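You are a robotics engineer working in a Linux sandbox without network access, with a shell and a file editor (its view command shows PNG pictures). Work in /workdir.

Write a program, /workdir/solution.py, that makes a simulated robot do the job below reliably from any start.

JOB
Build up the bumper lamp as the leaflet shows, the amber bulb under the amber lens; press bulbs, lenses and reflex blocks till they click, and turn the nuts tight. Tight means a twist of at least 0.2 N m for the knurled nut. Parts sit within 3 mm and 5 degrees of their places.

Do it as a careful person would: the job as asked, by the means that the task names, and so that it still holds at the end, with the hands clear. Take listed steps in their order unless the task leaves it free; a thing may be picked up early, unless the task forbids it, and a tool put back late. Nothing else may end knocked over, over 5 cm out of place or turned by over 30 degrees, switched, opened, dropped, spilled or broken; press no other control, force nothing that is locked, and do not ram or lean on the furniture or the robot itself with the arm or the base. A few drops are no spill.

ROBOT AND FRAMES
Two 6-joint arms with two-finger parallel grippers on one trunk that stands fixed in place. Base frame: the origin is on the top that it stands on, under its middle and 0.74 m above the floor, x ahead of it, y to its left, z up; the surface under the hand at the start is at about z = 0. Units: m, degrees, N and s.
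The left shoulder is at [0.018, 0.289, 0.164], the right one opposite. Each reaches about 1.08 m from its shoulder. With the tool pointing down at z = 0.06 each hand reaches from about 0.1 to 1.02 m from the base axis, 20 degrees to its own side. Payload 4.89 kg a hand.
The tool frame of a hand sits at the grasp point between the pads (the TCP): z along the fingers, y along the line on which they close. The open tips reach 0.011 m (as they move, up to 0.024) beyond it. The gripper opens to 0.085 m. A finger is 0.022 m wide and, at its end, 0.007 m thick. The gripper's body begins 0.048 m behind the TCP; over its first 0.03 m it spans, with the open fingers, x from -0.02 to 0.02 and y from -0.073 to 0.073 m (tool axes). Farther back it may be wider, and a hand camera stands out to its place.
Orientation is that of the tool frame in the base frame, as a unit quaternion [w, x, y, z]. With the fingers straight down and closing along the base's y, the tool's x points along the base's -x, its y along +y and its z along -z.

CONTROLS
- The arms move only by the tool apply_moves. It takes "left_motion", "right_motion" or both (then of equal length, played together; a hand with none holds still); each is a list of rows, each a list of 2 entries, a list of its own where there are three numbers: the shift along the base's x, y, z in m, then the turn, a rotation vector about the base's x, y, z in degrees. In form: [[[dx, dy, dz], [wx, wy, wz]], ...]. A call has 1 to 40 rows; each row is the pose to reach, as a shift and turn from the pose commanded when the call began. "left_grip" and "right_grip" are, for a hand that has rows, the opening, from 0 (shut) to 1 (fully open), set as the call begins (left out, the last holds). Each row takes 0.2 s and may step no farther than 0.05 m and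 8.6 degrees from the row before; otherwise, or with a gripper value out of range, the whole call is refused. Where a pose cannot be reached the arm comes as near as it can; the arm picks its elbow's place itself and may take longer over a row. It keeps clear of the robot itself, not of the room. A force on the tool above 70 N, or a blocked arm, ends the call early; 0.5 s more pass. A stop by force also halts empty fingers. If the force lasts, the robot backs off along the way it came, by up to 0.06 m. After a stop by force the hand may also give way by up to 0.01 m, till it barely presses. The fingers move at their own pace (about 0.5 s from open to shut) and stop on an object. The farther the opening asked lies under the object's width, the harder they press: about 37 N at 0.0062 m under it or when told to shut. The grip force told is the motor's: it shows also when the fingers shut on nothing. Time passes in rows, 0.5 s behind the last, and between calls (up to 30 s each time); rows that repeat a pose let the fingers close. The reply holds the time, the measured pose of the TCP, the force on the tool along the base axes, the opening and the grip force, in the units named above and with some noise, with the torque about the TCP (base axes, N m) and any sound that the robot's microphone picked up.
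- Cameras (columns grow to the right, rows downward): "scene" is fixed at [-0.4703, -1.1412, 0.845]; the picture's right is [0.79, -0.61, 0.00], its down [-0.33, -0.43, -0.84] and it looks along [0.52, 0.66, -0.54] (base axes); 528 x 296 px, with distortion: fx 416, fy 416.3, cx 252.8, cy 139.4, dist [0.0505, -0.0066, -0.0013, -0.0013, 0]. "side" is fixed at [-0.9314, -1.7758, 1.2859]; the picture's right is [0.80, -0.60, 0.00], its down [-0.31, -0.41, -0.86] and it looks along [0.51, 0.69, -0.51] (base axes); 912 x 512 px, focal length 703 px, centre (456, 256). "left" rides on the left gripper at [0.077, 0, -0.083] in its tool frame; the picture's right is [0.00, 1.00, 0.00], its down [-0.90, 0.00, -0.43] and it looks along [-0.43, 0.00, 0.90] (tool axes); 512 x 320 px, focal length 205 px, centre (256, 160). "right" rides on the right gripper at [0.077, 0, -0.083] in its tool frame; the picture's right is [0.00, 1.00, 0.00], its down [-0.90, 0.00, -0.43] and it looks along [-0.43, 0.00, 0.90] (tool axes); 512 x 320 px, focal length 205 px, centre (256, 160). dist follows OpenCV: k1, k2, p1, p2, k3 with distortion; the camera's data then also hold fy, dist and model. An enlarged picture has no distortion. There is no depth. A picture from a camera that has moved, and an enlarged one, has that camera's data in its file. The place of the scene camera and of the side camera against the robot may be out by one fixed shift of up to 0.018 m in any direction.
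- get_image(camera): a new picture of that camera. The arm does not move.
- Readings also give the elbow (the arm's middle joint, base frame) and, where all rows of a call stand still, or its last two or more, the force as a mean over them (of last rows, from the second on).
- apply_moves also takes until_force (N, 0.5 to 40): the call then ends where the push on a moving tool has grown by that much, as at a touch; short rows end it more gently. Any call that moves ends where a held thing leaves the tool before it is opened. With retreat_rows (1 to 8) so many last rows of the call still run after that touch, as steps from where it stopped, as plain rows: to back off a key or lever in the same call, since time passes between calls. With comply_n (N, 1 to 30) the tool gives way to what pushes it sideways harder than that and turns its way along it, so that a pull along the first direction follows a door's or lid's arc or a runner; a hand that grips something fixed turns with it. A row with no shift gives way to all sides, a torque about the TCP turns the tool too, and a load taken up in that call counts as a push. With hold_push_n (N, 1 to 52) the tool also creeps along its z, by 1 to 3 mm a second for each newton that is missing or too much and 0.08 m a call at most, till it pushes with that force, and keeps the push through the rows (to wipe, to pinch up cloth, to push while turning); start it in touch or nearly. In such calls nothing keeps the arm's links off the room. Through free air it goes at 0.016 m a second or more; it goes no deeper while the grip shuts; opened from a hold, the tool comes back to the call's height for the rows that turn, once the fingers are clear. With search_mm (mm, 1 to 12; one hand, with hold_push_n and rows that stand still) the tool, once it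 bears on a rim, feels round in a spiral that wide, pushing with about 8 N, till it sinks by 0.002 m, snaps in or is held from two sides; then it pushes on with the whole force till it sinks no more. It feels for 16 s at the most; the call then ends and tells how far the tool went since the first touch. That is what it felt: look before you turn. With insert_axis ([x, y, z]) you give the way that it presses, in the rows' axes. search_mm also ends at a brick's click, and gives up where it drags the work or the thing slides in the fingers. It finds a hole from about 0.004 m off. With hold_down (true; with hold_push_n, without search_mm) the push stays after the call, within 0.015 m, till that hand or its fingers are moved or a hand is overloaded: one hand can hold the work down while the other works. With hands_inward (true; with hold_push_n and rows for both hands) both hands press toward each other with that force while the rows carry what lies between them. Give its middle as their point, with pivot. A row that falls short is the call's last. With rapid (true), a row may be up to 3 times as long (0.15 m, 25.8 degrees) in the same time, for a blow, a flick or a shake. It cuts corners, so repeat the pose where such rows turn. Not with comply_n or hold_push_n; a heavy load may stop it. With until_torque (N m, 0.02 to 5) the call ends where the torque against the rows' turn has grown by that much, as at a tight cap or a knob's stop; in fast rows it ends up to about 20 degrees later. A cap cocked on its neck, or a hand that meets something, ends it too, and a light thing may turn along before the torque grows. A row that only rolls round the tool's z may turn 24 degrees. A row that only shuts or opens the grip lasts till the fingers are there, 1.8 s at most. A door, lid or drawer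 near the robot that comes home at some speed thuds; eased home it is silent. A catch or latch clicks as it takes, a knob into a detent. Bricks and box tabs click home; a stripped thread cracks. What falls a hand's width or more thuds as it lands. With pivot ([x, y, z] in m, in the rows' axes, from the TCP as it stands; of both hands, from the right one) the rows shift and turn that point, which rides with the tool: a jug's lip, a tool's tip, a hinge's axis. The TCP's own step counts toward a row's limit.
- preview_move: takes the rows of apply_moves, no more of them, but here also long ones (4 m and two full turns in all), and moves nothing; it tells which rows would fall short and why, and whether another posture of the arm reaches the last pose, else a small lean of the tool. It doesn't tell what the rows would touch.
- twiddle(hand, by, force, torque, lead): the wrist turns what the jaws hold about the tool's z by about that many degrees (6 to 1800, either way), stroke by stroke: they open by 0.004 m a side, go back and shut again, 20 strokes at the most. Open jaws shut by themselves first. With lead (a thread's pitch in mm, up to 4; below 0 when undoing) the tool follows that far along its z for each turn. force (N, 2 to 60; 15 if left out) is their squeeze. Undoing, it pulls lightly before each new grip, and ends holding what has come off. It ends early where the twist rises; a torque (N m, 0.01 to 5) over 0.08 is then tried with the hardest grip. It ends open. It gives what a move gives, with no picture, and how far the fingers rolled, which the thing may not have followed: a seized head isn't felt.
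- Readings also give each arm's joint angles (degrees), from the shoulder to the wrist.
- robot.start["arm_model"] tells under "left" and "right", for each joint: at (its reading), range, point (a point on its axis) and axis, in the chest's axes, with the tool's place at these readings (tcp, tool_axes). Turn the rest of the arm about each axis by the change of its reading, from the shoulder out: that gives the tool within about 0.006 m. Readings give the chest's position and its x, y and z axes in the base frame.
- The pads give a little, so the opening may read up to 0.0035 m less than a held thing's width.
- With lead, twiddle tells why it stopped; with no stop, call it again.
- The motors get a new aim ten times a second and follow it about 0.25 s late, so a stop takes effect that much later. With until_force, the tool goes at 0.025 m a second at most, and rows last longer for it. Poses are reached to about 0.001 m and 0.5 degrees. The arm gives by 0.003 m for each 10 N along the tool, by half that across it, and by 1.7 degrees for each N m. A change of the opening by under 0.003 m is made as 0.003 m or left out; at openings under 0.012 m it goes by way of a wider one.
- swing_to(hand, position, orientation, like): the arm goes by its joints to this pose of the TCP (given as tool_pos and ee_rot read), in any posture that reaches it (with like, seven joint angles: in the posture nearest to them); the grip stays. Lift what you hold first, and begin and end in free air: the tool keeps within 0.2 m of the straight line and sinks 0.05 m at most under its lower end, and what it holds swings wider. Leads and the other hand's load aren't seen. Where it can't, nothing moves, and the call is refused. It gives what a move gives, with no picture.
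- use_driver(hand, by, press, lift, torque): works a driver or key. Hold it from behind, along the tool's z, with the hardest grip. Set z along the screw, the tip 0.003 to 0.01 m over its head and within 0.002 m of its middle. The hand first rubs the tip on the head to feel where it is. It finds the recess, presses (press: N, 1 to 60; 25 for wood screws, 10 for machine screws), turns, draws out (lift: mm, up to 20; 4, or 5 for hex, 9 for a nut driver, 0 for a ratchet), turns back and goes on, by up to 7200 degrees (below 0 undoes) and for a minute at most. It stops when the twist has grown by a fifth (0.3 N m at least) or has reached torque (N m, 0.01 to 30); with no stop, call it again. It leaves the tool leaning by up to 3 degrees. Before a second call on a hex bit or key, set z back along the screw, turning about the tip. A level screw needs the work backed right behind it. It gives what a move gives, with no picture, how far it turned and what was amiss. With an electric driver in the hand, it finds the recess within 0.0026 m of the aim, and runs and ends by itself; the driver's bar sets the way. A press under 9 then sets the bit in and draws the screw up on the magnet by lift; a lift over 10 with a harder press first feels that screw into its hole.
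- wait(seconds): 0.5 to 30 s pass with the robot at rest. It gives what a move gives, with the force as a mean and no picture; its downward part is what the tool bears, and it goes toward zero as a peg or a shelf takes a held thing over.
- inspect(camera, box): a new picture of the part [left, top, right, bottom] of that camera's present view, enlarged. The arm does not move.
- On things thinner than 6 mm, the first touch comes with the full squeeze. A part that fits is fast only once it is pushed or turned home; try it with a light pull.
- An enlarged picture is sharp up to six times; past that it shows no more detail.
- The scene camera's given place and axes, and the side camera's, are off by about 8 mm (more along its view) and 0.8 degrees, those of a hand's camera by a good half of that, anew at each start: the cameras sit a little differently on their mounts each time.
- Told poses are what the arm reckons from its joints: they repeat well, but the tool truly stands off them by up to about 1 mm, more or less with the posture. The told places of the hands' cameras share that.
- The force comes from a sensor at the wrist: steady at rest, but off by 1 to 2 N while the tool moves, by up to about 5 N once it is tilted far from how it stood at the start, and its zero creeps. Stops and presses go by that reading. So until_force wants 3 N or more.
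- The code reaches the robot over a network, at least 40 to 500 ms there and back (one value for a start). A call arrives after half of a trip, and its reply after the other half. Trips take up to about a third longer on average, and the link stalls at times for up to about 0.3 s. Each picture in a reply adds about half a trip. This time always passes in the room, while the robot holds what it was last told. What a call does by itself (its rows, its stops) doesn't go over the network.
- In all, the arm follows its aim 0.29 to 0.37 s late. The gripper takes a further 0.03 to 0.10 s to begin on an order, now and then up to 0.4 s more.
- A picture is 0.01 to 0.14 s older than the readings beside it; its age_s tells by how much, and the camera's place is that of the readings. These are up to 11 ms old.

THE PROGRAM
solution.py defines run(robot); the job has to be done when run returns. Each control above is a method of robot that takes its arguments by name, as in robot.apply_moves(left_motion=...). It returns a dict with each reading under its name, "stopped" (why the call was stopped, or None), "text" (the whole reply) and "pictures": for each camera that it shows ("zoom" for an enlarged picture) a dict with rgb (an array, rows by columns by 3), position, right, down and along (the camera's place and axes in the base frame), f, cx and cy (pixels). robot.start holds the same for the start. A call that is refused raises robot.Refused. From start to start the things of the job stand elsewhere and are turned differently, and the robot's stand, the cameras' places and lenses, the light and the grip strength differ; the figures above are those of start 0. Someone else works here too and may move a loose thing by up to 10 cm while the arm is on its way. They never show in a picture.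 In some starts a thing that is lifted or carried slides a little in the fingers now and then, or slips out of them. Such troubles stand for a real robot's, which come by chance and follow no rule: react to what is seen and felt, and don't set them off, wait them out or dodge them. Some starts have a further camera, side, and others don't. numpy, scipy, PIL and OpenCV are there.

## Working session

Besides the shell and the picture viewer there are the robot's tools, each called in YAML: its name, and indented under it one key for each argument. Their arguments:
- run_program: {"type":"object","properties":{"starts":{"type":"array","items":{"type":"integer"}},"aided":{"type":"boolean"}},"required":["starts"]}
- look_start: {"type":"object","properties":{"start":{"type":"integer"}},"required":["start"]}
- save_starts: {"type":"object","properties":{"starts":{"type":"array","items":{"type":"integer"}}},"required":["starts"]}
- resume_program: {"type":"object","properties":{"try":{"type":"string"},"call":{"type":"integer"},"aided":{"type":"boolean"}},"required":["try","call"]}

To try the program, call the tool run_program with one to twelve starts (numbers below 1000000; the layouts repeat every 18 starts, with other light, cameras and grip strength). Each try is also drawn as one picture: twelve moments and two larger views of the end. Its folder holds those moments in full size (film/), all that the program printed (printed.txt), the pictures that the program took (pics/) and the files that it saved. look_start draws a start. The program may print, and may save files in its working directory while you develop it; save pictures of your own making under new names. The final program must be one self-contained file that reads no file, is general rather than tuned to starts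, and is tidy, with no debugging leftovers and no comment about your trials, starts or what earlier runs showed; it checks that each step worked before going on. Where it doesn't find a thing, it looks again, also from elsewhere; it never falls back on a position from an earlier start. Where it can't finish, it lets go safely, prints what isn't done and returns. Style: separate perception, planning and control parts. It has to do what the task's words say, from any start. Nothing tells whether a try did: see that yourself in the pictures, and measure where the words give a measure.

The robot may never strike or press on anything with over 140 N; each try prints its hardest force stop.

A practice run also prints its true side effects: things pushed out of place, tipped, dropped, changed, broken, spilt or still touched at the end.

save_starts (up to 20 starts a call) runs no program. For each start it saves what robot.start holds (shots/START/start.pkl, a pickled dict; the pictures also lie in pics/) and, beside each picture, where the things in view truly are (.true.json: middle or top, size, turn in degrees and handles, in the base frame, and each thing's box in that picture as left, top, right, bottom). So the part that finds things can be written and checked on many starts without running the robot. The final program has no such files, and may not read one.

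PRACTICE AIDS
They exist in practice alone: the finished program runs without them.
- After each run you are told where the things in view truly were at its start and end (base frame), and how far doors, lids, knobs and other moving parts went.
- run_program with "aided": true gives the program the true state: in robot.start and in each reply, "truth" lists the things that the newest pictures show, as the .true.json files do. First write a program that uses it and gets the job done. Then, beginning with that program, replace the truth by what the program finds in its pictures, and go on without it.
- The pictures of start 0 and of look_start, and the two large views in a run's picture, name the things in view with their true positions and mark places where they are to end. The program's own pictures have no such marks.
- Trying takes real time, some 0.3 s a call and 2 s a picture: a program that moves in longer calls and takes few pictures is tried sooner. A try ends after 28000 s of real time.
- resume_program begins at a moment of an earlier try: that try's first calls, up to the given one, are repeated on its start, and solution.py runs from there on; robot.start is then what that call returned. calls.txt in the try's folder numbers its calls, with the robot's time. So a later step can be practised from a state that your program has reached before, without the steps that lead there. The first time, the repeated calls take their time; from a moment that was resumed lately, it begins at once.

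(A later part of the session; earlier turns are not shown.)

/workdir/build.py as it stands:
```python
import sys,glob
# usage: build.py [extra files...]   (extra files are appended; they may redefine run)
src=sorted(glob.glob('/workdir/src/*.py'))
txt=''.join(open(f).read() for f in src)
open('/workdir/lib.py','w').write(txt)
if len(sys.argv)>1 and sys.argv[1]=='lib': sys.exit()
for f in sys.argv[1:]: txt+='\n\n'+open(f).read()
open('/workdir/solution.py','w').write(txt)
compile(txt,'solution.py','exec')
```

```bash
cd /workdir && cat src/45_space.py src/55_grasp.py
```

```text
MAST_RODS = (np.array([[0, 0, 0.0], [0, 0, 0.1], [-0.075, 0, 0.085]]),
             np.array([[0, 0, 0.03], [-0.2, 0, 1.0], [0.055, 0, 0.085]]), np.array([0.055, 0.026, 0.036]))
FREE_GAP = 0.012


def hand_rods(tool):
    """A generous outline of a gripper, for the other arm to avoid."""
    starts = carry(tool, [[0, 0, -0.14], [0, -0.05, -0.05], [0, -0.035, 0], [-0.04, 0, -0.1]])
    ends = carry(tool, [[0, 0, -0.07], [0, 0.05, -0.05], [0, 0.035, 0], [0.085, 0, -0.1]])
    return starts, ends, np.array([0.042, 0.035, 0.028, 0.028])


class Space:
    """Where one arm may go while the other stands still."""

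    def __init__(self, chain, other_chain, other_joints, boxes, barred):
        self.chain, self.boxes, self.barred = chain, list(boxes), barred
        starts, ends, radii = other_chain.rods(other_joints)
        hand = hand_rods(other_chain.tool(other_joints)[0])
        self.rods = (np.r_[starts[0], hand[0], MAST_RODS[0]], np.r_[ends[0], hand[1], MAST_RODS[1]],
                     np.r_[radii + 0.02, hand[2] + 0.03, MAST_RODS[2] + 0.008])

    def gaps(self, joints, balls):
        """For rows of joint angles: the least room to things, and the least room to the robot."""
        joints = np.atleast_2d(joints)
        tools = self.chain.tool(joints)
        hand = np.einsum("nij,bj->nbi", tools[:, :3, :3], balls[:, :3]) + tools[:, None, :3, 3]
        starts, ends, radii = self.chain.rods(joints)
        counts = (0, 0, 3, 8, 3, 8, 4, 3, 3)
        link = np.repeat(np.arange(len(counts)), counts)
        t = np.concatenate([np.linspace(0, 1, n) for n in counts])[:, None]
        points = np.concatenate([hand, starts[:, link] * (1 - t) + ends[:, link] * t], axis=1)
        size = np.r_[balls[:, 3], radii[link]]
        padded = size + np.r_[np.zeros(len(balls)), np.full(len(link), 0.012)]

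        lowest = points[..., 2] - padded
        things = lowest.min(axis=1)
        for box in self.boxes:
            reach = np.abs(box[0][:3, :3]) @ box[1]
            near = lowest < box[0][2, 3] + reach[2] + 0.04
            for axis in (0, 1):
                near &= np.abs(points[..., axis] - box[0][axis, 3]) < reach[axis] + padded + 0.04
            rows, cols = np.nonzero(near)
            np.minimum.at(things, rows, box_distance(points[rows, cols], box) - padded[cols])

        robot = (rod_distance(points, *self.rods).min(axis=2) - size).min(axis=1)
        far_end = np.r_[np.ones(len(balls), bool), link >= 7]
        own = rod_distance(points[:, far_end], starts[:, :4], ends[:, :4], radii[:4]).min(axis=2)
        fore = rod_distance(hand, starts[:, 5:6], ends[:, 5:6], radii[5:6])[..., 0] - balls[:, 3]
        own = np.minimum((own - size[far_end]).min(axis=1), fore.min(axis=1))
        return things, np.minimum(robot, own - 0.026)

    def room(self, tools, balls):
        """Like gaps, for tool poses; far below zero where the arm cannot reach them."""
        joints = self.chain.joints(tools)
        fine = ~np.isnan(joints[:, 0])
        for posture in self.barred:
            fine &= np.any(np.abs(joints - posture) > [2, 2, 2, 2, 2, 50], axis=1)
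        things, robot = np.full((2, len(joints)), -1.0)
        if fine.any():
            things[fine], robot[fine] = self.gaps(joints[fine], balls)
        return things, robot

    def route(self, start, goal, balls):
        """Joint angles to pass on a free way from start to goal, or None."""
        things, robot = self.gaps([start, goal], balls)
        need = np.minimum(FREE_GAP, things - 0.002), np.minimum(0.01, robot - 0.003)

        def free(a, b):
            way = np.linspace(a, b, int(np.max(np.abs(b - a) / [1.2, 1.2, 1.5, 3, 3, 5])) + 2)
            tcp = self.chain.tool(np.r_[[start, goal], way])[:, :3, 3]
            away = np.linalg.norm(tcp[2:, None] - tcp[:2], axis=2)
            for gap, least, full in zip(self.gaps(way, balls), need, (FREE_GAP, 0.01)):
                if np.any(gap < np.minimum(full, (least + 0.1 * away).min(axis=1))):
                    return False
            return True

        def above(joints, height):
            return self.chain.joints(raised(self.chain.tool(joints)[0], height))[0]

        if free(start, goal):
            return [start, goal]
        for up, down in sorted(itertools.product((0, 0.04, 0.09, 0.16), repeat=2), key=sum)[1:]:
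            way = [start, above(start, up), above(goal, down), goal]
            if not np.isnan(way).any() and all(free(a, b) for a, b in zip(way, way[1:])):
                return way
        return self._searched_route(start, goal, balls, free)

    def _searched_route(self, start, goal, balls, free):
        """Grows a tree of free moves from each end until the two meet."""
        chance = np.random.default_rng(0)
        trees = [[[start]], [[goal]]]
        low = np.maximum(self.chain.low + 5, [np.minimum(start, goal)[0] - 25, -35, 50, 30, 45, -170])
        high = np.minimum(self.chain.high - 5, [np.maximum(start, goal)[0] + 25, 45, 145, 150, 135, 170])

        def nearest(tree, joints):
            return min(tree, key=lambda way: np.sum(np.abs(way[-1] - joints) * [3, 3, 3, 1, 1, 0.3]))

        for k in range(500):
            way = nearest(trees[k % 2], sample := chance.uniform(low, high))
            joints = way[-1] + (sample - way[-1]) * chance.uniform(0.15, 1)
            if self.chain.tool(joints)[0, 2, 2] > -0.4 or not free(way[-1], joints):
                continue
            trees[k % 2].append(way + [joints])
            rest = nearest(trees[1 - k % 2], joints)
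            if free(joints, rest[-1]):
                way = way + [joints] + rest[::-1]
                return shortened(way if k % 2 == 0 else way[::-1], free)
        return None


def shortened(way, free):
    out, here = [way[0]], 0
    while here < len(way) - 1:
        here = next(k for k in range(len(way) - 1, here, -1) if k == here + 1 or free(way[here], way[k]))
        out.append(way[here])
    return out


# ======================================================================================
# Planning: grasps, and setting a part down on the way to take it anew
# ======================================================================================

FINGER_PLAY, TIGHT_PLAY, HOVER = 0.006, 0.003, 0.05
SLANTS = [quarter + slant for quarter in (0, 90, 180, 270) for slant in (0, 20, 35, 40, 45, 50, 55, 70)]


@dataclass(eq=False)
class Grasp:
    """The tool's pose in the part's frame, the width between the pads, and how poor the hold is."""
    tool: np.ndarray
    width: float
    cost: float = 0.0
    play: float = FINGER_PLAY

    @property
    def opening(self):
        return min(FULL_OPENING, self.width + 2 * self.play)

    @property
    def from_top(self):
        return self.tool[2, 2] < -0.96


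@dataclass(eq=False)
class Seat:
    """A place in the housing, x along it in millimetres, and the kind of part that goes there."""
    kind: Kind
    x: float

    def poses(self, housing):
        """The part's poses when it is home; they differ by the part's symmetry."""
        home = housing @ shift(self.x * MM, 0, FITTINGS[self.kind].height * MM)
        return [home @ turn(Z, yaw) for yaw in range(0, 360, 30 if self.kind is NUT else 180)]

    def goals(self, housing):
        """Where the hand may let go of the part, each pose with its cost."""
        return [(raised(home, short * MM), 0.3 * k) for home in self.poses(housing)
                for k, short in enumerate(FITTINGS[self.kind].let_go)]


@dataclass
class Leg:
    """One carry: an arm takes the part by a grasp to a place, which is its seat or a spot on the bench."""
    arm: "Arm"
    grasp: Grasp
    place: np.ndarray
    final: bool
    cost: float


def withdrawn(tools, distance):
    """Tool poses moved off a part: as nearly upwards as the pads' faces allow."""
    closing, out = tools[..., :3, 1], np.array(tools)
    out[..., :3, 3] += distance * unit(Z - closing * closing[..., 2:])
    return out


def both_ways(tips, approach, closing, width, cost=0.0):
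    """The two grasps that bring the fingertips' middle to a point."""
    return [Grasp(pose(np.c_[np.cross(y, approach), y, approach], tips - fingertip(width) * approach), width, cost)
            for y in (closing, -closing)]


def bulb_grasps(thing):
    """By the glass, with the pads upright as the bulb lies and the fingers leaning towards its dome."""
    up, grasps = upper_side(thing.pose), []
    for slant in (-55, -45, -35, -20, 0, 20, 35, 40, 45, 50, 55, 60, 70, 90):
        sin, cos = np.sin(np.radians(slant)), np.cos(np.radians(slant))
        tips = np.clip(PAD_HALF_WIDTH * abs(sin) - 0.0082, -0.006, 0.001) * up
        grasps += both_ways(tips + (0.0075 - 0.003 * sin) * Z, -sin * Z - cos * up, np.cross(Z, up), 0.02)
        grasps += both_ways(tips, sin * np.cross(Z, up) - cos * up, Z, 0.042, 5)
    return grasps


def nut_grasps(thing):
    grasps = []
    for across in ring(1, 0, 12) if abs(thing.pose[2, 2]) > 0.96 else [upper_side(thing.pose)]:
        for slant in (0, 20, 40, 45, 50, 90):
            sin, cos = np.sin(np.radians(slant)), np.cos(np.radians(slant))
            tips = (PAD_HALF_WIDTH * sin - 0.004) * cos * Z
            grasps += both_ways(tips, sin * -across - cos * Z, np.cross(Z, across), 0.0255, slant / 40)
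    return grasps


def bezel_grasps():
    """Across the frame or else by one rail; so far from the middle that the camera sees the window's end."""
    across = [both_ways(np.array([x, 0, -0.003]), -Z, Y, 0.058, (x / 0.04) ** 2) for x in (0.035, 0.06, 0.09)]
    rails = [both_ways(np.array([0.035, y, -0.003]), -Z, Y, 0.0065, 3) for y in (-0.0257, 0.0257)]
    outward = [grasp for pair in across + rails for grasp in pair if grasp.tool[0, 0] > 0]
    return outward + [Grasp(turn(Z, 180) @ grasp.tool, grasp.width, grasp.cost) for grasp in outward]


def grasps_for(thing):
    kind = thing.kind
    if kind in BULBS:
        return bulb_grasps(thing)
    if kind is NUT:
        return nut_grasps(thing)
    if kind is BEZEL:
        return bezel_grasps()
    grasps = []
    for closing, width in zip(np.eye(3), 2 * kind.half):
        for slant in SLANTS:
            approach = turn(closing, slant)[:3, :3] @ np.roll(closing, 1)
            grasps += both_ways(np.zeros(3), approach, closing, width, 0.3 * bool(slant % 90))
    if kind is REFLECTOR:
        grasps += both_ways(-0.0015 * Z, -Z, Y, 0.035, -0.3)
    if kind is BLOCK:
        grasps += [grasp for x in (-0.005, 0.005) for grasp in both_ways(x * X + 0.001 * Z, -Z, Y, 0.0432)]
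    return grasps


def tight_grasps(thing):
    """Shallower and off-centre grasps with little play, for a part that lies close to other things."""
    size = np.median(thing.kind.half)
    offsets = [(0, 0), (0, 0.35)] + [(side, back) for side in (-0.45, 0.45) for back in (0, 0.35)]
    return [Grasp(grasp.tool @ shift(side * size, 0, -back * size), grasp.width, grasp.cost + 3 + abs(side) + 2 * back,
                  TIGHT_PLAY)
            for grasp in grasps_for(thing) if (thing.pose @ grasp.tool)[2, 2] < -0.45 for side, back in offsets]


def load_balls(kind, grasp):
    """Balls in the tool frame that make up a held part."""
    radius, points = 0.003, []
    for at, half in kind.boxes:
        ticks = [np.linspace(radius - h, h - radius, int(2 * h / 0.02) + 2) for h in half]
        points.append(carry(inverse(grasp.tool) @ at, list(itertools.product(*ticks))))
    return np.pad(np.concatenate(points), ((0, 0), (0, 1)), constant_values=radius)


def low_camera(tools):
    """The cost of taking a part with the camera on the hand's low side, from where it judges poorly."""
    return 3 * np.clip(-tools[..., 2, 0], 0, 1)


class Planner:
    """Finds the cheapest chains of carries that bring a part to its seat."""

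    EXTRA_CARRY, DEAR_CARRY = 8.0, 14.0

    def __init__(self, rig):
        self.rig, self.world = rig, rig.world

    def costs(self, thing, places, grasps, least=0.004):
        """How awkward each (arm, place, grasp) is; infinite where it cannot be done."""
        tools = np.array(places)[:, None] @ [grasp.tool for grasp in grasps]
        openings = np.array([grasp.opening for grasp in grasps])
        lean, tip = np.degrees(np.arccos(np.clip(-tools[..., 2, 2], -1, 1))), np.abs(tools[..., 2, 1])
        own = (lean / 45) ** 2 + 10 * tip ** 2 + [grasp.cost for grasp in grasps]
        costs = np.tile(np.where((lean < 62) & (tip < 0.75), own, np.inf), (2, 1, 1))
        for arm, table in zip(self.rig.arms, costs):
            space = self.rig.space(arm, [thing])
            for opening, height in itertools.product(np.unique(openings), (0.003, HOVER)):
                balls = hand_balls(opening)
                balls[balls[:, 3] > 0.005, 3] += 0.003
                chosen = np.isfinite(table) & (openings == opening)
                things, robot = space.room(withdrawn(tools[chosen], height), balls)
                table[chosen] += np.where((things > 0) & (robot > least),
                                          20 * np.exp(-things / 0.002) + 4 * np.exp(-robot / 0.005), np.inf)
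            table += 1.5 * np.linalg.norm(tools[..., :2, 3] - arm.chain.base[:2], axis=-1) ** 2
        return costs

    def spots(self, thing, count):
        """Roomy places on the bench: towards the housing, between the arms, and beside the part."""
        grid = MAP_POINTS[::5, ::5].reshape(-1, 3) + 0.005 * Z
        grid = grid[box_distance(grid, self.world.bench()) < -0.06]
        room = np.min([box_distance(grid, box) for box in self.world.boxes([thing])], axis=0)
        room -= np.hypot(*thing.kind.half[:2])
        feet = np.min([np.linalg.norm(grid[:, :2] - arm.chain.base[:2], axis=1) for arm in self.rig.arms], axis=0)
        feet = np.minimum(feet, np.linalg.norm(grid[:, :2], axis=1) + 0.1)
        merit = np.where(room > 0.015, 8 * np.minimum(room, 0.07) + 3 * np.minimum(feet, 0.3), -np.inf)
        housing, between = self.world.housing.at, np.array([0.3, 0, 0])
        spots = []
        for anchor in ((thing.at + housing) / 2, between, thing.at, between, housing)[:count]:
            if np.isfinite(merit.max()):
                spots.append(grid[np.argmax(merit - 1.5 * np.linalg.norm(grid - anchor, axis=1))] * [1, 1, 0])
                merit[np.linalg.norm(grid - spots[-1], axis=1) < 0.1] = -np.inf
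        return spots

    def stops(self, thing, count):
        """Poses in which the part can be left on the bench."""
        kind, rests = thing.kind, [laid_flat(thing.kind, thing.pose)]
        if kind not in BULBS and rests[0][2, 2] < 0.9:
            rests.append(shift(kind.half[2] * Z))
        if kind not in BULBS and (thing.pose[2, 2] < -0.5 or np.abs(thing.pose[2, :3]).max() < 0.9):
            rests += [rest @ turn(Z, flip) for rest in kind.rests[1:3] for flip in (0, 180)]
        return [shift(spot) @ turn(Z, yaw) @ rest
                for spot in self.spots(thing, count) for rest in rests for yaw in range(0, 360, 30)]

    def leg_to_bench(self, arm, thing, grasp):
        """The easiest carry that gets a held part out of the hand."""
        stops = self.stops(thing, 5)
        costs = self.costs(thing, stops, [grasp])[self.rig.arms.index(arm), :, 0] if stops else [np.inf]
        if np.isinf(min(costs)):
            raise NoWay(f"there is no room for the {thing.kind.name}")
        return Leg(arm, grasp, stops[np.argmin(costs)], False, min(costs))

    def fits_there(self, arm, thing, place, grasp):
        return np.isfinite(self.costs(thing, [place], [grasp])[self.rig.arms.index(arm)]).all()

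    def top_touches(self, thing):
        """(arm, tool pose) for the ways to put shut fingertips on a part in its seat, the best first."""
        top = thing.kind.half[2] * Z
        grasps = [grasp for closing in ring(1, 0, 8)[:4] for grasp in both_ways(top, -Z, closing, 0.0)]
        costs = self.costs(thing, [thing.pose], grasps)[:, 0]
        costs += [[2.0 * (arm is not self.rig.working)] for arm in self.rig.arms]
        return [(self.rig.arms[a], thing.pose @ grasps[g].tool)
                for a, g in sorted(zip(*np.nonzero(np.isfinite(costs))), key=lambda index: costs[index])]

    def best_leg(self, thing, seat, held=None, by_bench=False):
        """The first carry of the best way to the seat, or None. held is the arm and the grasp that hold the part."""
        if held:
            first = np.array([[0.0 if arm is held[0] else np.inf] for arm in self.rig.arms])
            return self._best_leg(thing, seat, [held[1]], first, by_bench)
        legs = []
        for grasps in (grasps_for(thing), tight_grasps(thing)):
            if grasps and all(leg.cost > 3 * self.EXTRA_CARRY for leg in legs):
                first = self.costs(thing, [thing.pose], grasps, -0.025)[:, 0]
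                first += low_camera(thing.pose @ [grasp.tool for grasp in grasps])
                chosen = np.argsort(first.min(axis=0))[:min(200, np.isfinite(first).any(axis=0).sum())]
                leg = len(chosen) and self._best_leg(thing, seat, [grasps[g] for g in chosen], first[:, chosen], by_bench)
                legs += [leg] if leg else []
        return min(legs, key=lambda leg: leg.cost, default=None)

    def _best_leg(self, thing, seat, starts, first, by_bench):
        """first holds the cost for each arm of having the part in each of the starting grasps."""
        places, extra = map(list, zip(*seat.goals(self.world.housing.pose)))
        seat_count = len(places)

        def seating(grasps):
            costs = self.costs(thing, places[:seat_count], grasps) + np.array(extra)[:, None]
            return costs + [0 if grasp.from_top or thing.kind in BULBS else np.inf for grasp in grasps]

        totals = direct = first[:, None] + seating(starts) + (np.inf if by_bench else 0)
        for count, enough in ((2, self.DEAR_CARRY), (5, np.inf)):
            if totals.min() < enough or not (stops := self.stops(thing, count)):
                break
            grasps = grasps_for(thing)
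            there, final = self.costs(thing, stops, grasps), seating(grasps).min(axis=1, keepdims=True)
            taking = there + low_camera(np.array(stops)[:, None] @ [grasp.tool for grasp in grasps])
            detour = np.linalg.norm(np.array(stops)[:, :3, 3] - thing.at, axis=1) + self.EXTRA_CARRY
            onward = final
            for _ in range(3):
                rest = (taking + onward).min(axis=(0, 2)) + detour
                onward = np.minimum(final, (there + rest[:, None]).min(axis=1, keepdims=True))
            places = places[:seat_count] + stops
            totals = np.concatenate([direct, first[:, None] + self.costs(thing, stops, starts) + rest[:, None]], axis=1)
        a, p, g = np.unravel_index(np.argmin(totals), totals.shape)
        return Leg(self.rig.arms[a], starts[g], places[p], p < seat_count, totals.min()) if totals.min() < np.inf else None
```

```bash
cd /workdir && cat src/60_control.py src/65_rig.py src/70_scout.py
```

```text
# ======================================================================================
# Control
# ======================================================================================

ROW_STRIDE, ROW_SWING, ROWS_PER_CALL = 0.045, 8.0, 40
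WAITING_JOINTS = np.array([-150.0, -10, 108, 98, 90, 0])


class Arm:
    """One arm with its gripper and camera."""

    def __init__(self, robot, hand, readings):
        self.robot, self.hand, self.readings = robot, hand, readings
        self.chain = Chain(robot.start["arm_model"][hand], robot.start["chest position"])
        self.aim = self.tool
        self.grip, self.housing = self.opening, None  # the housing's pose as this arm's camera sees it
        self.barred = []  # postures to which no way was found
        self.camera_fix, self.focal = np.eye(4), robot.start["pictures"][hand]["f"]
        self.side = self.chain.mirror[1]
        self.waiting_pose = self.chain.tool(WAITING_JOINTS)[0]

    def mirrored(self, x, y, z, yaw, lean):
        """A pose given for the left arm, as this arm takes it."""
        return tool_at([x, self.side * y, z], self.side * yaw, lean)

    @property
    def tool(self):
        w, x, y, z = self.readings[self.hand + "_ee_rot"]
        return pose(Rotation.from_quat([x, y, z, w]).as_matrix(), self.readings[self.hand + "_tool_pos"])

    @property
    def joints(self):
        return np.delete(np.array(self.readings[self.hand + "_joint angles"], float), 2)

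    @property
    def opening(self):
        return self.readings[self.hand + "_opening"]

    @property
    def force(self):
        return np.array(self.readings[self.hand + "_force"])

    def grips(self, width):
        return -0.004 < self.opening - width < 0.003 and self.readings[self.hand + "_finger_force"] > 5

    def read(self, reply):
        self.readings.update(reply)
        self.readings["sounds"] += str(reply.get("heard", "")) + " "
        return reply

    def rows(self, poses):
        steps = np.array([step_between(self.aim, p) for p in poses])
        for k in range(1, len(steps)):
            angle = np.linalg.norm(steps[k, 3:])
            if angle > 90 and steps[k, 3:] @ steps[k - 1, 3:] < 0:
                steps[k, 3:] *= 1 - 360 / angle
        return [[step[:3].tolist(), step[3:].tolist()] for step in steps]

    def play(self, poses, grip=None, **options):
        """Runs one call through the poses. The aim is what the next call's rows start from."""
        if grip is not None:
            self.grip = grip
            options[self.hand + "_grip"] = float(np.clip(grip / FULL_OPENING, 0, 1))
        reply = self.read(self.robot.apply_moves(**{self.hand + "_motion": self.rows(poses)}, **options))
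        if "hold_push_n" in options or "comply_n" in options:
            self.aim = self.tool
        elif reply["stopped"]:
            way = [p for a, b in zip([self.aim] + poses, poses) for p in line_of_poses(a, b, 0.0002, 0.5)]
            self.aim = min(way, key=lambda p: np.dot(gap_between(p, self.tool), [1, 0.0005]))
        else:
            self.aim = poses[-1]
        return reply

    def follow(self, poses, grip=None):
        """Moves through free air."""
        while poses:
            count = 1
            while count < min(len(poses), ROWS_PER_CALL) and gap_between(self.aim, poses[count])[1] < 160:
                count += 1
            reply = self.play(poses[:count], grip)
            poses, grip = poses[count:], None
            if reply["stopped"]:
                raise Trouble(f"the {self.hand} arm was stopped: {reply['stopped']}")
            lag = step_between(self.aim, self.tool)
            if np.linalg.norm(lag[:3]) > 0.006 or np.linalg.norm(lag[3:]) > 3:
                self.aim = self.tool
                raise Trouble(f"the {self.hand} arm fell short by {np.linalg.norm(lag[:3]):.3f} m")
            self.aim = nudge(self.aim, 0.3 * lag)

    def go(self, target, grip=None, stride=ROW_STRIDE):
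        self.follow(line_of_poses(self.aim, target, stride, ROW_SWING), grip)

    def aim_for(self, target):
        """The aim that takes the tool to the target, allowing for how it stands off its aim now."""
        return nudge(self.aim, step_between(self.tool, target))

    def feel(self, target, force, stride):
        """Moves straight to the target, but stops where the push has grown by force. Tells whether it touched."""
        poses = line_of_poses(self.aim, self.aim_for(target), stride, 2)
        return any(self.play(poses[k:k + ROWS_PER_CALL], until_force=force)["stopped"]
                   for k in range(0, len(poses), ROWS_PER_CALL))

        self.play([self.aim], opening)

    def rise(self, height, grip=None):
        self.go(raised(self.aim, height), grip)

    def back_off(self, height):
        """Rises out of a push, under which the tool stood off its aim."""
        self.play(line_of_poses(self.aim, raised(self.aim, height), ROW_STRIDE, ROW_SWING))
        self.aim = self.tool

    def twiddle(self, **options):
        reply = self.read(self.robot.twiddle(hand=self.hand, **options))
        self.aim, self.grip = self.tool, self.opening
        return reply

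    def along(self, way):
        """Tool poses, one a row, that take the arm through the listed joint angles."""
        fine = np.concatenate([np.linspace(a, b, int(np.max(np.abs(b - a)) / 0.5) + 2)[1:]
                               for a, b in zip(way, way[1:])])
        tools, ends = self.chain.tool(fine), {tuple(joints) for joints in way}
        poses, last, last_joints = [], self.aim, way[0]
        for k, tool in enumerate(tools[:-1]):
            far, angle = gap_between(last, tools[k + 1])
            if (far > ROW_STRIDE or angle > ROW_SWING or tuple(fine[k]) in ends
                    or np.max(np.abs(fine[k + 1] - last_joints)) > 10):
                poses.append(tool)
                last, last_joints = tool, fine[k]
        return poses + [tools[-1]]

    def in_reach(self, poses):
        picked = np.unique(np.linspace(0, len(poses) - 1, ROWS_PER_CALL).round().astype(int))
        rows = self.rows(poses)
        reply = self.robot.preview_move(**{self.hand + "_motion": [rows[k] for k in picked]})
        return "fall short" not in reply["text"]


class Rig:
    """Both arms and the ways to move and look with them. One arm works while the other waits aside."""

    def __init__(self, robot, world):
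        self.robot, self.world, self.readings = robot, world, dict(robot.start, sounds="")
        self.arms = [Arm(robot, hand, self.readings) for hand in HANDS]
        self.working = None

    def other(self, arm):
        return self.arms[1 - self.arms.index(arm)]

    def arm_of(self, picture):
        return self.arms[HANDS.index(picture.hand)]

    def clicks(self):
        """How many parts have been heard to snap in, less those heard to pop out."""
        return self.readings["sounds"].count("snap") - self.readings["sounds"].count("pop")

    def as_seen_by(self, arm, at):
        """A pose at the housing, allowing for how that arm stands off its readings there."""
        return arm.housing @ inverse(self.world.housing.pose) @ at

    def space(self, arm, without=(), planned=True):
        """The arm's free space: with the other arm where it is, or where it is planned to wait."""
        other = self.other(arm)
        joints = other.chain.joints(other.waiting_pose)[0] if planned else other.joints
        return Space(arm.chain, other.chain, joints, self.world.boxes(without), arm.barred)

    def drive(self, arm, target, grip=None, load=np.zeros((0, 4)), without=(), onward=()):
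        """Takes the tool to a pose by a free way. Near the robot itself, that and the onward poses are previewed."""
        balls = np.r_[hand_balls(arm.opening), hand_balls(arm.opening if grip is None else grip), load]
        space, goal = self.space(arm, without, False), arm.chain.joints(target)[0]
        way = None if np.isnan(goal[0]) else space.route(arm.joints, goal, balls)
        poses = way and arm.along(way)
        close = space.room([target, *onward], balls)[1].min() < 0.007
        if way is None or (close and not arm.in_reach(poses + list(onward))):
            arm.barred.append(arm.chain.joints([target, *onward][-1 if way else 0])[0])
            raise NoWay(f"no free way for the {arm.hand} arm")
        arm.follow(poses, grip)

    def stand_aside(self, arm):
        if gap_between(arm.tool, arm.waiting_pose)[0] > 0.01:
            self.drive(arm, arm.waiting_pose)

    def travel(self, arm, target, **options):
        self.stand_aside(self.other(arm))
        self.working = arm
        self.drive(arm, target, **options)

    def rods(self, arm, joints, other_joints):
        other = self.other(arm)
        groups = [[part[0] if part.ndim == 3 else part for part in a.chain.rods(q)]
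                  for a, q in ((arm, joints), (other, other_joints))]
        return [np.concatenate(part) for part in zip(*groups, hand_rods(other.chain.tool(other_joints)[0]), MAST_RODS)]

    def view(self, arm, tool):
        """What the arm's camera would see from a tool pose."""
        other = self.other(arm)
        rods = self.rods(arm, arm.chain.joints(tool)[0], other.chain.joints(other.waiting_pose)[0])
        return View(tool @ CAMERA_MOUNT @ arm.camera_fix, arm.focal, tool, FULL_OPENING, rods)

    def viewpoints(self, arm, points, distance, directions, without=()):
        """Those poses for (yaw, pitch) directions that the arm can take and that show the points."""
        tools = [viewpoint(np.mean(points, axis=0), distance, *direction) for direction in directions]
        things, robot = self.space(arm).room(tools, hand_balls(FULL_OPENING))
        for tool, fine in zip(tools, (things > 0.015) & (robot > 0.005)):
            if fine and self.view(arm, tool).shows(points, self.world.others(*without)).mean() > 0.85:
                yield tool

    def picture(self, arm, around=None):
        """A picture from the arm's camera; enlarged to the points, if any are given."""
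        if around is None:
            data = self.robot.get_image(camera=arm.hand)["pictures"][arm.hand]
        else:
            view = View(arm.tool @ CAMERA_MOUNT @ arm.camera_fix, arm.focal, arm.tool, arm.opening, None)
            pixels = view.project(around).clip(0, WIDE_SIZE)
            low, high = pixels.min(axis=0), pixels.max(axis=0)
            size = WIDE_SIZE * np.clip(np.max((high - low) / WIDE_SIZE), 1 / 6, 0.99)
            low = np.clip((low + high - size) / 2, 0, WIDE_SIZE - size)
            box = np.r_[low, low + size].round().astype(int).tolist()
            data = self.robot.inspect(camera=arm.hand, box=box)["pictures"]["zoom"]
        rods = self.rods(arm, arm.joints, self.other(arm).joints)
        return Picture(data, arm.camera_fix, arm.hand, arm.tool, arm.opening, rods)


SURVEY_POSES = (((0.36, 0.14, 0.34, 0, 30), (0.42, 0.16, 0.34, 0, -3), (0.42, 0.56, 0.34, 0, -3),
                 (0.36, 0.62, 0.34, 0, 30), (0.22, 0.82, 0.33, 70, 22)),
                ((0.3, -0.05, 0.34, -30, 28), (0.36, 0.36, 0.34, -20, 15), (0.36, 0.76, 0.33, -30, 20),
                 (0.08, 0.8, 0.3, 80, 25)))
HOUSING_VIEWS = ((0, 0), (0, 32), (55, 22), (-55, 22), (90, 35), (-90, 35), (0, -20), (30, 30), (-30, 30),
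                 (120, 25), (-120, 25))
ALL_ROUND = [(yaw, pitch) for pitch in (22, 8, 35) for yaw in (0, 35, -35, 70, -70, 110, -110, 150, -150)]
PLAIN_FACE, PATTERNED_FACE = 0.008, 0.02


def views_unlike(sights):
    """The directions to look from, those first that differ from the earlier lines of sight."""
    def likeness(direction):
        other = turn(Z, direction[0])[:3, :3] @ turn(Y, -direction[1])[:3, :3] @ -Z
        return -min([30] + [angle_between(other, sight) for sight in sights])

    return sorted(ALL_ROUND, key=likeness)


class Scout:
    """Looks about with the hands' cameras and keeps the world up to date."""

    def __init__(self, rig):
        self.rig, self.world = rig, rig.world

    def wide_pictures(self, stations):
        """Wide pictures from those of the (arm, tool pose) stations that can be reached."""
        pictures = []
        for arm, tool in sorted(stations, key=lambda s: -gap_between(s[0].tool, s[0].waiting_pose)[0]):
            try:
                self.rig.travel(arm, tool, grip=FULL_OPENING)
            except Trouble:
                continue
            pictures.append(self.rig.picture(arm))
        return pictures

    def survey_pictures(self, poses):
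        return self.wide_pictures([(arm, arm.mirrored(*values)) for arm in self.rig.arms for values in poses])

    def explore(self):
        """Finds the housing and the leaflet, calibrates the cameras, then finds all the rest."""
        world, pictures = self.world, []
        for poses in SURVEY_POSES:
            pictures += self.survey_pictures(poses)
            survey = Survey(pictures, world.bench())
            fits = [survey.find(kind, []) for kind in (HOUSING, LEAFLET)]
            if all(fit and fit.score > 0.4 for fit in fits):
                break
        else:
            raise Trouble("the housing or the leaflet was not found")
        world.housing = Thing(HOUSING, fits[0].pose)
        world.things = [world.housing, Thing(LEAFLET, fits[1].pose)]
        world.unexplored = world.unexplored[1:] + [(world.housing.pose @ shift(0, -0.4, 0), np.array([1.2, 0.08, 0.11]))]
        for arm in self.rig.arms[::-1]:
            self.calibrate(arm)
        for picture in pictures:
            picture.pose = picture.told @ self.rig.arm_of(picture).camera_fix
        survey = Survey(pictures, world.bench())
        world.things = [world.housing]
        for kind in (LEAFLET, BEZEL) + PROPS:
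            self.add_large(survey, kind)
        self.identify(survey)
        world.unexplored = []
        world.first_pictures, world.first_things = pictures, [Thing(thing.kind, thing.pose) for thing in world.things]

    def add_large(self, survey, kind):
        fit = survey.find(kind, self.world.things, [0.004, 0.004, 0.004, 2, 6, 5] if kind is BEZEL else ON_BENCH)
        note(kind.name, fit and (round(fit.score, 2), to_step(fit.pose)))
        if fit and fit.score > 0.3:
            self.world.things.append(Thing(kind, fit.pose))

    def calibrate(self, arm):
        housing, pictures = self.world.housing, []
        points = carry(housing.pose, rectangle(0.11, 0.045, 0.03))
        for tool in self.rig.viewpoints(arm, points, 0.24, HOUSING_VIEWS, [housing]):
            self.rig.travel(arm, tool)
            pictures.append(self.rig.picture(arm, carry(housing.pose, corners([0.125, 0.055, 0.015], 0.02 * Z))))
            if len(pictures) >= 6:
                fix, at, agreeing = camera_fix(pictures, housing.pose)
                note("calibration", arm.hand, to_step(fix), to_step(at), agreeing)
                keep("calibration", pictures)
                if agreeing >= 5:
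                    arm.camera_fix, arm.housing, housing.pose = fix, at, at
                    for picture in pictures:
                        picture.pose = picture.told @ fix
                    self.world.bay_colours = strip_colours(pictures, at)
                    note(self.world.bay_colours)
                    return
        raise Trouble(f"the {arm.hand} camera could not be calibrated")

    def go_and_see(self, points, distance, directions=ALL_ROUND, without=(), arms=None):
        """Takes a camera to where it shows the points. Returns its arm, or None if neither can."""
        middle = np.mean(points, axis=0)
        for arm in arms or sorted(self.rig.arms, key=lambda arm: np.linalg.norm(arm.tool[:2, 3] - middle[:2])):
            for tool in itertools.islice(self.rig.viewpoints(arm, points, distance, directions, without), 3):
                try:
                    self.rig.travel(arm, tool, grip=FULL_OPENING)
                    return arm
                except Trouble:
                    continue
        return None

    def identify(self, survey, centre=None):
        """Looks closely at the survey's spots, or at those round a centre, until no part is missing."""
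        world, visited = self.world, []
        if BEZEL in world.missing():
            self.add_large(survey, BEZEL)
        while set(world.missing()) - {BEZEL}:
            spots = [spot for spot in survey.spots(world.things)
                     if not world.in_stock(spot) and all(np.linalg.norm(spot - other) > 0.015 for other in visited)
                     and (centre is None or np.linalg.norm(spot - centre) < 0.16)][:len(world.missing()) + 4]
            if not spots:
                return
            visited.append(next((spot for spot in spots if self.sees_well(spot)), spots[0]))
            self.examine(visited[-1])

    def sees_well(self, spot):
        arm = self.rig.working
        view = self.rig.view(arm, arm.tool)
        return (angle_between(view.eye - spot, Z) < 42 and arm.opening > FULL_OPENING - 0.005
                and view.shows(spot + ring(0.04, 0.01, 8), self.world.things).mean() > 0.9)

    def examine(self, spot, sought=None):
        """Notes the part that lies at a spot. Where one look leaves doubt, or a kind is sought, it looks again."""
        world, pictures, kind = self.world, [], sought
        for distance, enough in ((0.32, 0.65), (0.25, 0.55), (0.25, 0.55)):
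            directions = views_unlike([spot - picture.eye for picture in pictures])
            in_view = not pictures and self.sees_well(spot)
            if not in_view and not self.go_and_see(spot + ring(0.012, 0.008, 8), distance, directions):
                break
            pictures.append(self.rig.picture(self.rig.working, spot + corners([0.048, 0.048, 0.015])))
            find = recognise(pictures[-1], spot, world.small_kinds(), world.things, world.bench())
            note("spot", spot, find and (find.thing.kind.name, find.likeness, find.seen, find.thing.pose))
            keep("spot", pictures[-1:], spot=spot, sought=sought and sought.name, known=[(t.kind.name, t.pose) for t in world.things])
            if find and find.likeness > enough and find.seen > 0.75:
                return world.add(find.thing)
            if find and find.likeness > (0.5 if sought else 0.33):
                spot, kind = find.thing.at, sought or find.thing.kind
            if kind is None:
                return
        find = len(pictures) > 1 and recognise_fallen(pictures, spot, kind, world.things, world.bench())
        note("fallen", find and (find.thing.kind.name, find.likeness, find.seen, find.thing.pose))
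        if find and find.likeness > 0.5:
            world.add(find.thing)

    def find_again(self, thing):
        """Looks for a part that is not where it was thought to be: near there first, then everywhere."""
        world, kind = self.world, thing.kind
        world.things.remove(thing)
        centre = on_top(thing.at, world.things) + 0.012 * Z
        if self.go_and_see(centre + ring(0.03, 0.02, 8), 0.36):
            self.identify(Survey([self.rig.picture(self.rig.working)], world.bench()), centre)
        self.search(kind, centre)

    def search(self, kind, centre):
        if kind in self.world.missing():
            self.search_changes(kind, centre)
        if kind in self.world.missing():
            self.search_bench(kind)

    def search_changes(self, kind, centre):
        """Takes the first wide pictures anew, those nearest to a place first, and looks where they have changed."""
        world, pictures, visited = self.world, [], []
        order = sorted(world.first_pictures, key=lambda p: angle_between(centre - p.eye, p.pose[:3, 2] - Z)
                       + 40 * (1 - p.shows(centre + ring(0.05, 0, 12)).mean()))
        for group in (order[:3], order[3:]):
            pictures += self.wide_pictures([(self.rig.arm_of(picture), picture.tool) for picture in group])
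            earlier = [min(order, key=lambda old: np.dot(gap_between(old.pose, p.pose), [1, 0.01])) for p in pictures]
            spots = Survey(pictures, world.bench()).new_spots(kind, world.things, earlier, world.first_things)
            note("changes", spots)
            keep("change", pictures + earlier, kind=kind.name, centre=centre, known=[(t.kind.name, t.pose) for t in world.things], then=[(t.kind.name, t.pose) for t in world.first_things])
            for spot in spots[:3] + [centre]:
                if not world.in_stock(spot) and all(np.linalg.norm(spot - other) > 0.012 for other in visited):
                    visited.append(spot)
                    self.examine(spot, kind)
                if kind not in world.missing():
                    return

    def search_bench(self, kind):
        pictures = []
        for poses in SURVEY_POSES:
            pictures += self.survey_pictures(poses)
            self.identify(Survey(pictures, self.world.bench()))
            if kind not in self.world.missing():
                return

    def find_top(self, thing):
        """Tells a part's top from its bottom by the pattern on it, and turns its pose to match."""
        ripples = {}
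        for end in (1, -1):
            facing = end * thing.pose[:3, 2]
            if facing[2] < -0.5 or ripples.get(1, 0) > PATTERNED_FACE:
                continue
            yaw = np.degrees(np.arctan2(-facing[1], -facing[0]))
            sideways = [(yaw + side, pitch) for side in (0, 25, -25, 45, -45) for pitch in (45, 35)]
            face = face_points(thing, end, 0.008).reshape(-1, 3)
            if self.go_and_see(face, 0.2, ALL_ROUND if facing[2] > 0.5 else sideways, [thing]):
                picture = self.rig.picture(self.rig.working, thing.corners(0.012))
                self.refit(thing, picture)
                ripples[end] = ripple(picture, thing, end)
                note("ripple", thing.kind.name, end, ripples[end])
                keep("end", [picture], kind=thing.kind.name, at=thing.pose, e=end)
        if ripples.get(-1, PLAIN_FACE) > ripples.get(1, PLAIN_FACE):
            thing.pose = thing.pose @ turn(Y, 180)
        thing.top_known = bool(ripples)

    def refit(self, thing, picture):
        """Takes the pose of a loose part from a new picture."""
        kind, others = thing.kind, self.world.others(thing)
        fit = settled_fit(kind, thing.pose, [picture], others)
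        if fit.score < 0.65:
            poses = [nudge(thing.pose, np.r_[0, 0, 0, yaw * Z]) for yaw in range(-15, 16, 5)]
            starts = scan_edges(kind.shape, poses, level_grid(0.01, 0.0015), [picture], [picture.open_pixels()], 2)
            fit = best_fit([fit] + [settled_fit(kind, at, [picture], others) for at in starts])
        keep("refit", [picture], kind=thing.kind.name, at=fit.pose, start=thing.pose, known=[(t.kind.name, t.pose) for t in others])
        note("refit", thing.kind.name, fit.score, fit.seen, step_between(thing.pose, fit.pose))
        if fit.score < 0.45:
            raise Lost(thing, "is not where it was")
        thing.pose = fit.pose

    def check_seat(self, thing):
        """Makes sure by a picture that a part which was left in its seat stands there."""
        arm = self.rig.working
        home = self.rig.as_seen_by(arm, thing.pose)
        picture = self.rig.picture(arm, thing.corners(0.012))
        others = [other for other in self.world.others(thing) if other.fitted or other.kind is HOUSING]
        fit = fit_edges(thing.kind.shape.in_any_light(), home, [picture], [0.0015, 0.0015, 0.002, 3, 3, 3], 3 * MM, others)
        keep("seated", [picture], kind=thing.kind.name, at=fit.pose, start=home, known=[(t.kind.name, t.pose) for t in others])
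        note("seated", fit.score, fit.seen, step_between(home, fit.pose))
        far, angle = gap_between(home, fit.pose)
        if fit.score < 0.4 or far > 0.007 or angle > 8:
            raise Lost(thing, "does not stand in its seat")
```

```bash
cd /workdir && cat src/80_work.py src/90_job.py; python3 build.py exp/common.py
```

```text
FIRM_SQUEEZE = 0.0065
NUT_TORQUE, THREAD_PITCH = 0.32, 1.0


class Worker:
    """Takes parts, carries them and makes them fast."""

    def __init__(self, rig, scout):
        self.rig, self.world, self.scout, self.planner = rig, rig.world, scout, Planner(rig)
        self.held = None  # the arm, the thing and the grasp
        self.clicks_before = 0

    def bring(self, seat, by_bench=False):
        """Brings a part of the seat's kind into the seat, by way of the bench where it has to be taken anew."""
        for _ in range(25):
            thing, leg = self.choose(seat, by_bench)
            note("leg", thing.kind.name, leg and (leg.arm.hand, leg.final, leg.cost, leg.grasp.play, leg.grasp.tool, leg.place))
            try:
                if leg is None and self.held:
                    self.put_away()
                elif leg is None:
                    raise Lost(thing, "lies where no grasp was found for it")
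                elif (self.held or self.take(thing, leg)) and self.deliver(leg, seat):
                    return thing
            except NoWay as trouble:
                note(trouble)
                continue
            by_bench = by_bench and bool(self.held)
        raise Trouble(f"the {seat.kind.name} did not get to its seat")

    def choose(self, seat, by_bench):
        """The part that is easiest to bring, and the carry to begin with."""
        if self.held:
            arm, thing, grasp = self.held
            return thing, self.planner.best_leg(thing, seat, (arm, grasp), by_bench or thing.in_doubt)
        options = []
        for thing in sorted(self.world.loose(seat.kind), key=lambda t: np.linalg.norm(t.at - self.world.housing.at)):
            if thing.in_doubt:
                self.scout.find_top(thing)
            leg = self.planner.best_leg(thing, seat, by_bench=thing.in_doubt)
            if (leg and leg.final) or box_distance(thing.at, self.world.over_housing()) < 0:
                return thing, leg
            options.append((thing, leg))
        return min(options, key=lambda option: option[1].cost if option[1] else np.inf)

    def take(self, thing, leg):
        """Looks at the part from just above it and grips it. False if it lies otherwise than planned for."""
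        arm, planned = leg.arm, thing.pose @ leg.grasp.tool
        self.rig.travel(arm, withdrawn(planned, HOVER), grip=leg.grasp.opening, onward=[planned])
        self.scout.refit(thing, self.rig.picture(arm, thing.corners(0.01)))
        grasps = tight_grasps(thing) if leg.grasp.play == TIGHT_PLAY else grasps_for(thing)
        grasp = min(grasps, key=lambda g: np.dot(gap_between(thing.pose @ g.tool, planned), [1, 0.001]))
        target = thing.pose @ grasp.tool
        far, angle = gap_between(target, planned)
        if far > 0.7 * grasp.play or angle > 6:
            return False
        arm.go(arm.aim_for(withdrawn(target, 0.035)))
        touched = arm.feel(target, 6, 0.005)
        note("down", touched, step_between(target, arm.tool))
        if touched and arm.tool[2, 3] > target[2, 3] + 0.003:
            arm.go(withdrawn(arm.aim, HOVER))
            raise Lost(thing, "could not be reached: the fingers met something")
        arm.set_grip(max(0.0, grasp.width - FIRM_SQUEEZE))
        note("shut", arm.opening, grasp.width)
        if not arm.grips(grasp.width):
            arm.set_grip(grasp.opening)
            arm.go(withdrawn(arm.aim, HOVER))
            raise Lost(thing, "was not gripped as planned")
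        self.held = arm, thing, dataclasses.replace(grasp, cost=0.0)
        arm.rise(HOVER)
        return True

    def check_hold(self):
        """Keeps track of the held part, and tells if it is no longer between the pads."""
        arm, thing, grasp = self.held
        thing.pose = arm.tool @ inverse(grasp.tool)
        if not arm.grips(grasp.width):
            self.held = None
            arm.set_grip(grasp.opening)
            arm.rise(HOVER)
            raise Lost(thing, "slipped out of the fingers")

    def deliver(self, leg, seat):
        """Carries the held part to the leg's place and leaves it there. True once it is in its seat."""
        arm, thing, grasp = self.held
        place, height = leg.place, HOVER
        if leg.final:
            place = self.rig.as_seen_by(arm, place)
            height = seat.poses(arm.housing)[0][2, 3] + FITTINGS[thing.kind].hover * MM - place[2, 3]
        self.rig.travel(arm, raised(place @ grasp.tool, height), load=load_balls(thing.kind, grasp), without=[thing])
        if leg.final:
            return self.insert(place, height)
        self.look_in_hand()
        self.set_down(place)
        return False

    def look_in_hand(self):
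        """Measures how the part sits between the pads."""
        self.check_hold()
        arm, thing, grasp = self.held
        picture = self.rig.picture(arm, thing.corners(0.01))
        fit = held_fit(thing.kind, thing.pose, picture)
        keep("held", [picture], kind=thing.kind.name, at=fit.pose, start=thing.pose, housing=arm.housing)
        note("in hand", fit.score, fit.seen, inverse(arm.tool) @ fit.pose @ grasp.tool)
        if fit.score > 0.5:
            thing.pose, grasp.tool = fit.pose, inverse(fit.pose) @ arm.tool

    def set_down(self, place):
        arm, thing, grasp = self.held
        target = place @ grasp.tool
        arm.go(arm.aim_for(raised(target, 0.04)))
        touched = arm.feel(raised(target, 0.008), 4, 0.005) or arm.feel(raised(target, -0.004), 4, 0.002)
        note("set down", touched, step_between(target, arm.tool))
        self.check_hold()
        if arm.tool[2, 3] > target[2, 3] + 0.006:
            self.world.unexplored.append((place, np.full(3, 0.03)))
            arm.rise(HOVER)
            raise Trouble("something lies where the part was to be set down")
        self.let_go(place, grasp.opening)

    def let_go(self, place, opening):
        arm, thing, _ = self.held
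        self.held, thing.pose = None, place
        arm.set_grip(opening)
        arm.rise(HOVER)

    def put_away(self):
        """Leaves the held part on a free spot of the bench, or else on what is right under it."""
        arm, thing, grasp = self.held
        try:
            self.deliver(self.planner.leg_to_bench(arm, thing, grasp), None)
        except NoWay:
            arm.feel(raised(arm.tool, -thing.at[2]), 4, 0.003)
            self.let_go(arm.tool @ inverse(grasp.tool), grasp.opening)

    def insert(self, place, hover):
        """Lowers the held part into its seat; where it catches, looks again and then feels for the way in."""
        arm, thing, grasp = self.held
        fitting = FITTINGS[thing.kind]
        entry = hover - (fitting.hover - fitting.entry) * MM
        self.clicks_before = self.rig.clicks()
        for attempt in range(4):
            self.look_in_hand()
            target = place @ grasp.tool
            if not self.planner.fits_there(arm, thing, place, grasp):
                return False

            def is_in():
                return arm.tool[2, 3] < target[2, 3] + 0.003

            arm.go(arm.aim_for(raised(target, hover)))
            caught = hover - entry > 0.02 and arm.feel(raised(target, entry), fitting.push, 0.005)
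            if not caught:
                arm.go(arm.aim_for(raised(target, entry)))
                note("entry", step_between(target, arm.tool))
                for _ in range(2):
                    if not is_in():
                        arm.feel(raised(target, -0.002), fitting.push, 0.001)
                        note("pushed", step_between(target, arm.tool), arm.force)
                if attempt and not is_in():
                    arm.play([arm.aim] * 2, hold_push_n=fitting.push + 2, search_mm=3, insert_axis=[0, 0, -1])
                    note("searched", step_between(target, arm.tool))
            note("inserted", caught, step_between(target, arm.tool))
            self.check_hold()
            if is_in():
                if thing.kind is not NUT:
                    self.let_go(thing.pose, min(grasp.opening, grasp.width + 0.008))
                return True
            arm.back_off(target[2, 3] + hover - arm.tool[2, 3])
        thing.top_known = False
        raise Stuck(f"the {thing.kind.name} would not go into its seat")

    def fasten(self, thing, seat):
        """Makes a part that was brought to its seat fast there, and makes sure of it."""
        thing.pose = min(seat.poses(self.world.housing.pose), key=lambda home: gap_between(home, thing.pose)[1])
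        if thing.kind is NUT:
            self.screw_down()
        elif not FITTINGS[thing.kind].clicks:
            self.scout.check_seat(thing)
        elif not self.press(thing, self.clicks_before + 1):
            raise Lost(thing, "did not click")
        thing.fitted = True

    def screw_down(self):
        """Turns the held nut down its stud till it is tight."""
        (arm, thing, grasp), self.held = self.held, None
        rolled, tight = 0.0, False
        while not tight and rolled < 4000:
            reply = arm.twiddle(by=900, force=15, torque=NUT_TORQUE, lead=THREAD_PITCH)
            note("twiddle", reply["stopped"], reply["fingers rolled"], arm.tool)
            rolled += max(300.0, abs(reply["fingers rolled"]))
            tight = "torque asked for" in str(reply["stopped"])
        down = (arm.tool @ inverse(grasp.tool))[2, 3] < thing.at[2] + 0.0045
        if tight and not down:
            arm.twiddle(by=-min(1800, rolled + 500), force=30, lead=-THREAD_PITCH)
            arm.set_grip(grasp.opening)
        arm.rise(HOVER)
        if not (tight and down):
            raise Lost(thing, "did not run down its stud till tight")

    def press(self, thing, clicks):
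        """Presses on a part's top with the shut fingertips, harder and harder, till there are that many clicks."""
        arm, tool = self.reach_top(thing)
        self.scout.check_seat(thing)
        arm.go(arm.aim_for(raised(tool, 0.014)))
        arm.feel(raised(tool, -0.004), 4, 0.0015)
        note("touch", step_between(tool, arm.tool))
        if -0.003 < arm.tool[2, 3] - tool[2, 3] < 0.0045:
            for force in (25, 40):
                if self.rig.clicks() < clicks:
                    arm.feel(raised(tool, -0.02), force, 0.001)
                    note("press", force, step_between(tool, arm.tool), self.rig.clicks() - clicks)
            if self.rig.clicks() < clicks:
                arm.play([arm.aim] * 15, hold_push_n=52)
                note("press", 52, step_between(tool, arm.tool), self.rig.clicks() - clicks)
        arm.back_off(HOVER)
        return self.rig.clicks() >= clicks

    def reach_top(self, thing):
        """Takes shut fingers to above a part in its seat. Returns the arm and the pose at which they touch it."""
        for arm, tool in self.planner.top_touches(thing):
            tool = self.rig.as_seen_by(arm, tool)
            try:
                self.rig.travel(arm, raised(tool, 0.04), grip=0.0)
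                return arm, tool
            except NoWay:
                continue
        raise NoWay(f"the {thing.kind.name} cannot be reached from above")

    def press_loosened(self):
        """If a part has been heard to pop out, presses the fitted ones again until it is back in."""
        pressed = [thing for thing in self.world.things if thing.fitted and FITTINGS[thing.kind].clicks]
        for thing in sorted(pressed, key=lambda thing: np.linalg.norm(thing.at - self.rig.working.tool[:3, 3])):
            if self.rig.clicks() < len(pressed) and self.planner.top_touches(thing):
                self.press(thing, len(pressed))
        if self.rig.clicks() < len(pressed):
            raise Trouble("a part has popped out and could not be pressed in again")


# ======================================================================================
# The job
# ======================================================================================

def seats_in_order(bay_colours):
    """The leaflet's steps: reflectors, bulbs, lenses, reflex blocks, bezel, nuts."""
    bays = list(zip(BAYS, bay_colours))
    return ([Seat(REFLECTOR, x) for x in BAYS]
            + [Seat(AMBER_BULB if colour == "amber" else CLEAR_BULB, x) for x, colour in bays]
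            + [Seat(LENSES[colour], x) for x, colour in bays]
            + [Seat(BLOCK, x) for x in END_BAYS] + [Seat(BEZEL, 0)] + [Seat(NUT, x) for x in STUDS])


class Job:
    def __init__(self, rig):
        self.rig, self.world, self.scout = rig, rig.world, Scout(rig)
        self.worker = Worker(rig, self.scout)

    def begin(self):
        for arm in self.rig.arms:
            arm.rise(max(0.0, 0.35 - arm.tool[2, 3]))
        self.scout.explore()

    def fill(self, seat):
        """Fits a part into the seat, mending what goes wrong on the way."""
        trouble = None
        for _ in range(10):
            try:
                if self.worker.held:
                    self.worker.check_hold()
                if isinstance(trouble, Lost):
                    self.scout.find_again(trouble.thing)
                if not self.world.loose(seat.kind):
                    self.scout.search(seat.kind, seat.poses(self.world.housing.pose)[0][:3, 3])
                if not self.world.loose(seat.kind):
                    break
                return self.worker.fasten(self.worker.bring(seat, isinstance(trouble, Stuck)), seat)
            except Trouble as latest:
                print(f"While fitting the {seat.kind.name}: {latest}.")
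                note("TROUBLE", latest)
                trouble = latest
        found = self.world.loose(seat.kind)
        raise Trouble(f"the {seat.kind.name} could not be {'fitted' if found else 'found'}")

    def finish(self):
        """Empties the hands and takes them away from the work."""
        steps = [self.worker.put_away] if self.worker.held else []
        arms = sorted(self.rig.arms, key=lambda arm: arm is not self.rig.working)
        for step in steps + [functools.partial(self.rig.stand_aside, arm) for arm in arms]:
            try:
                step()
            except Trouble as trouble:
                print(f"While clearing the hands: {trouble}.")


def run(robot):
    job, seats = Job(Rig(robot, World())), None
    try:
        job.begin()
        seats = seats_in_order(job.world.bay_colours)
        while seats:
            job.fill(seats[0])
            seats.pop(0)
            job.worker.press_loosened()
        print("The lamp is built up.")
    except (Trouble, robot.Refused) as trouble:
        left = "everything" if seats is None else ", ".join(seat.kind.name for seat in seats)
        print(f"Stopped: {trouble}. Not fitted: {left or 'nothing'}.")
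    job.finish()
```

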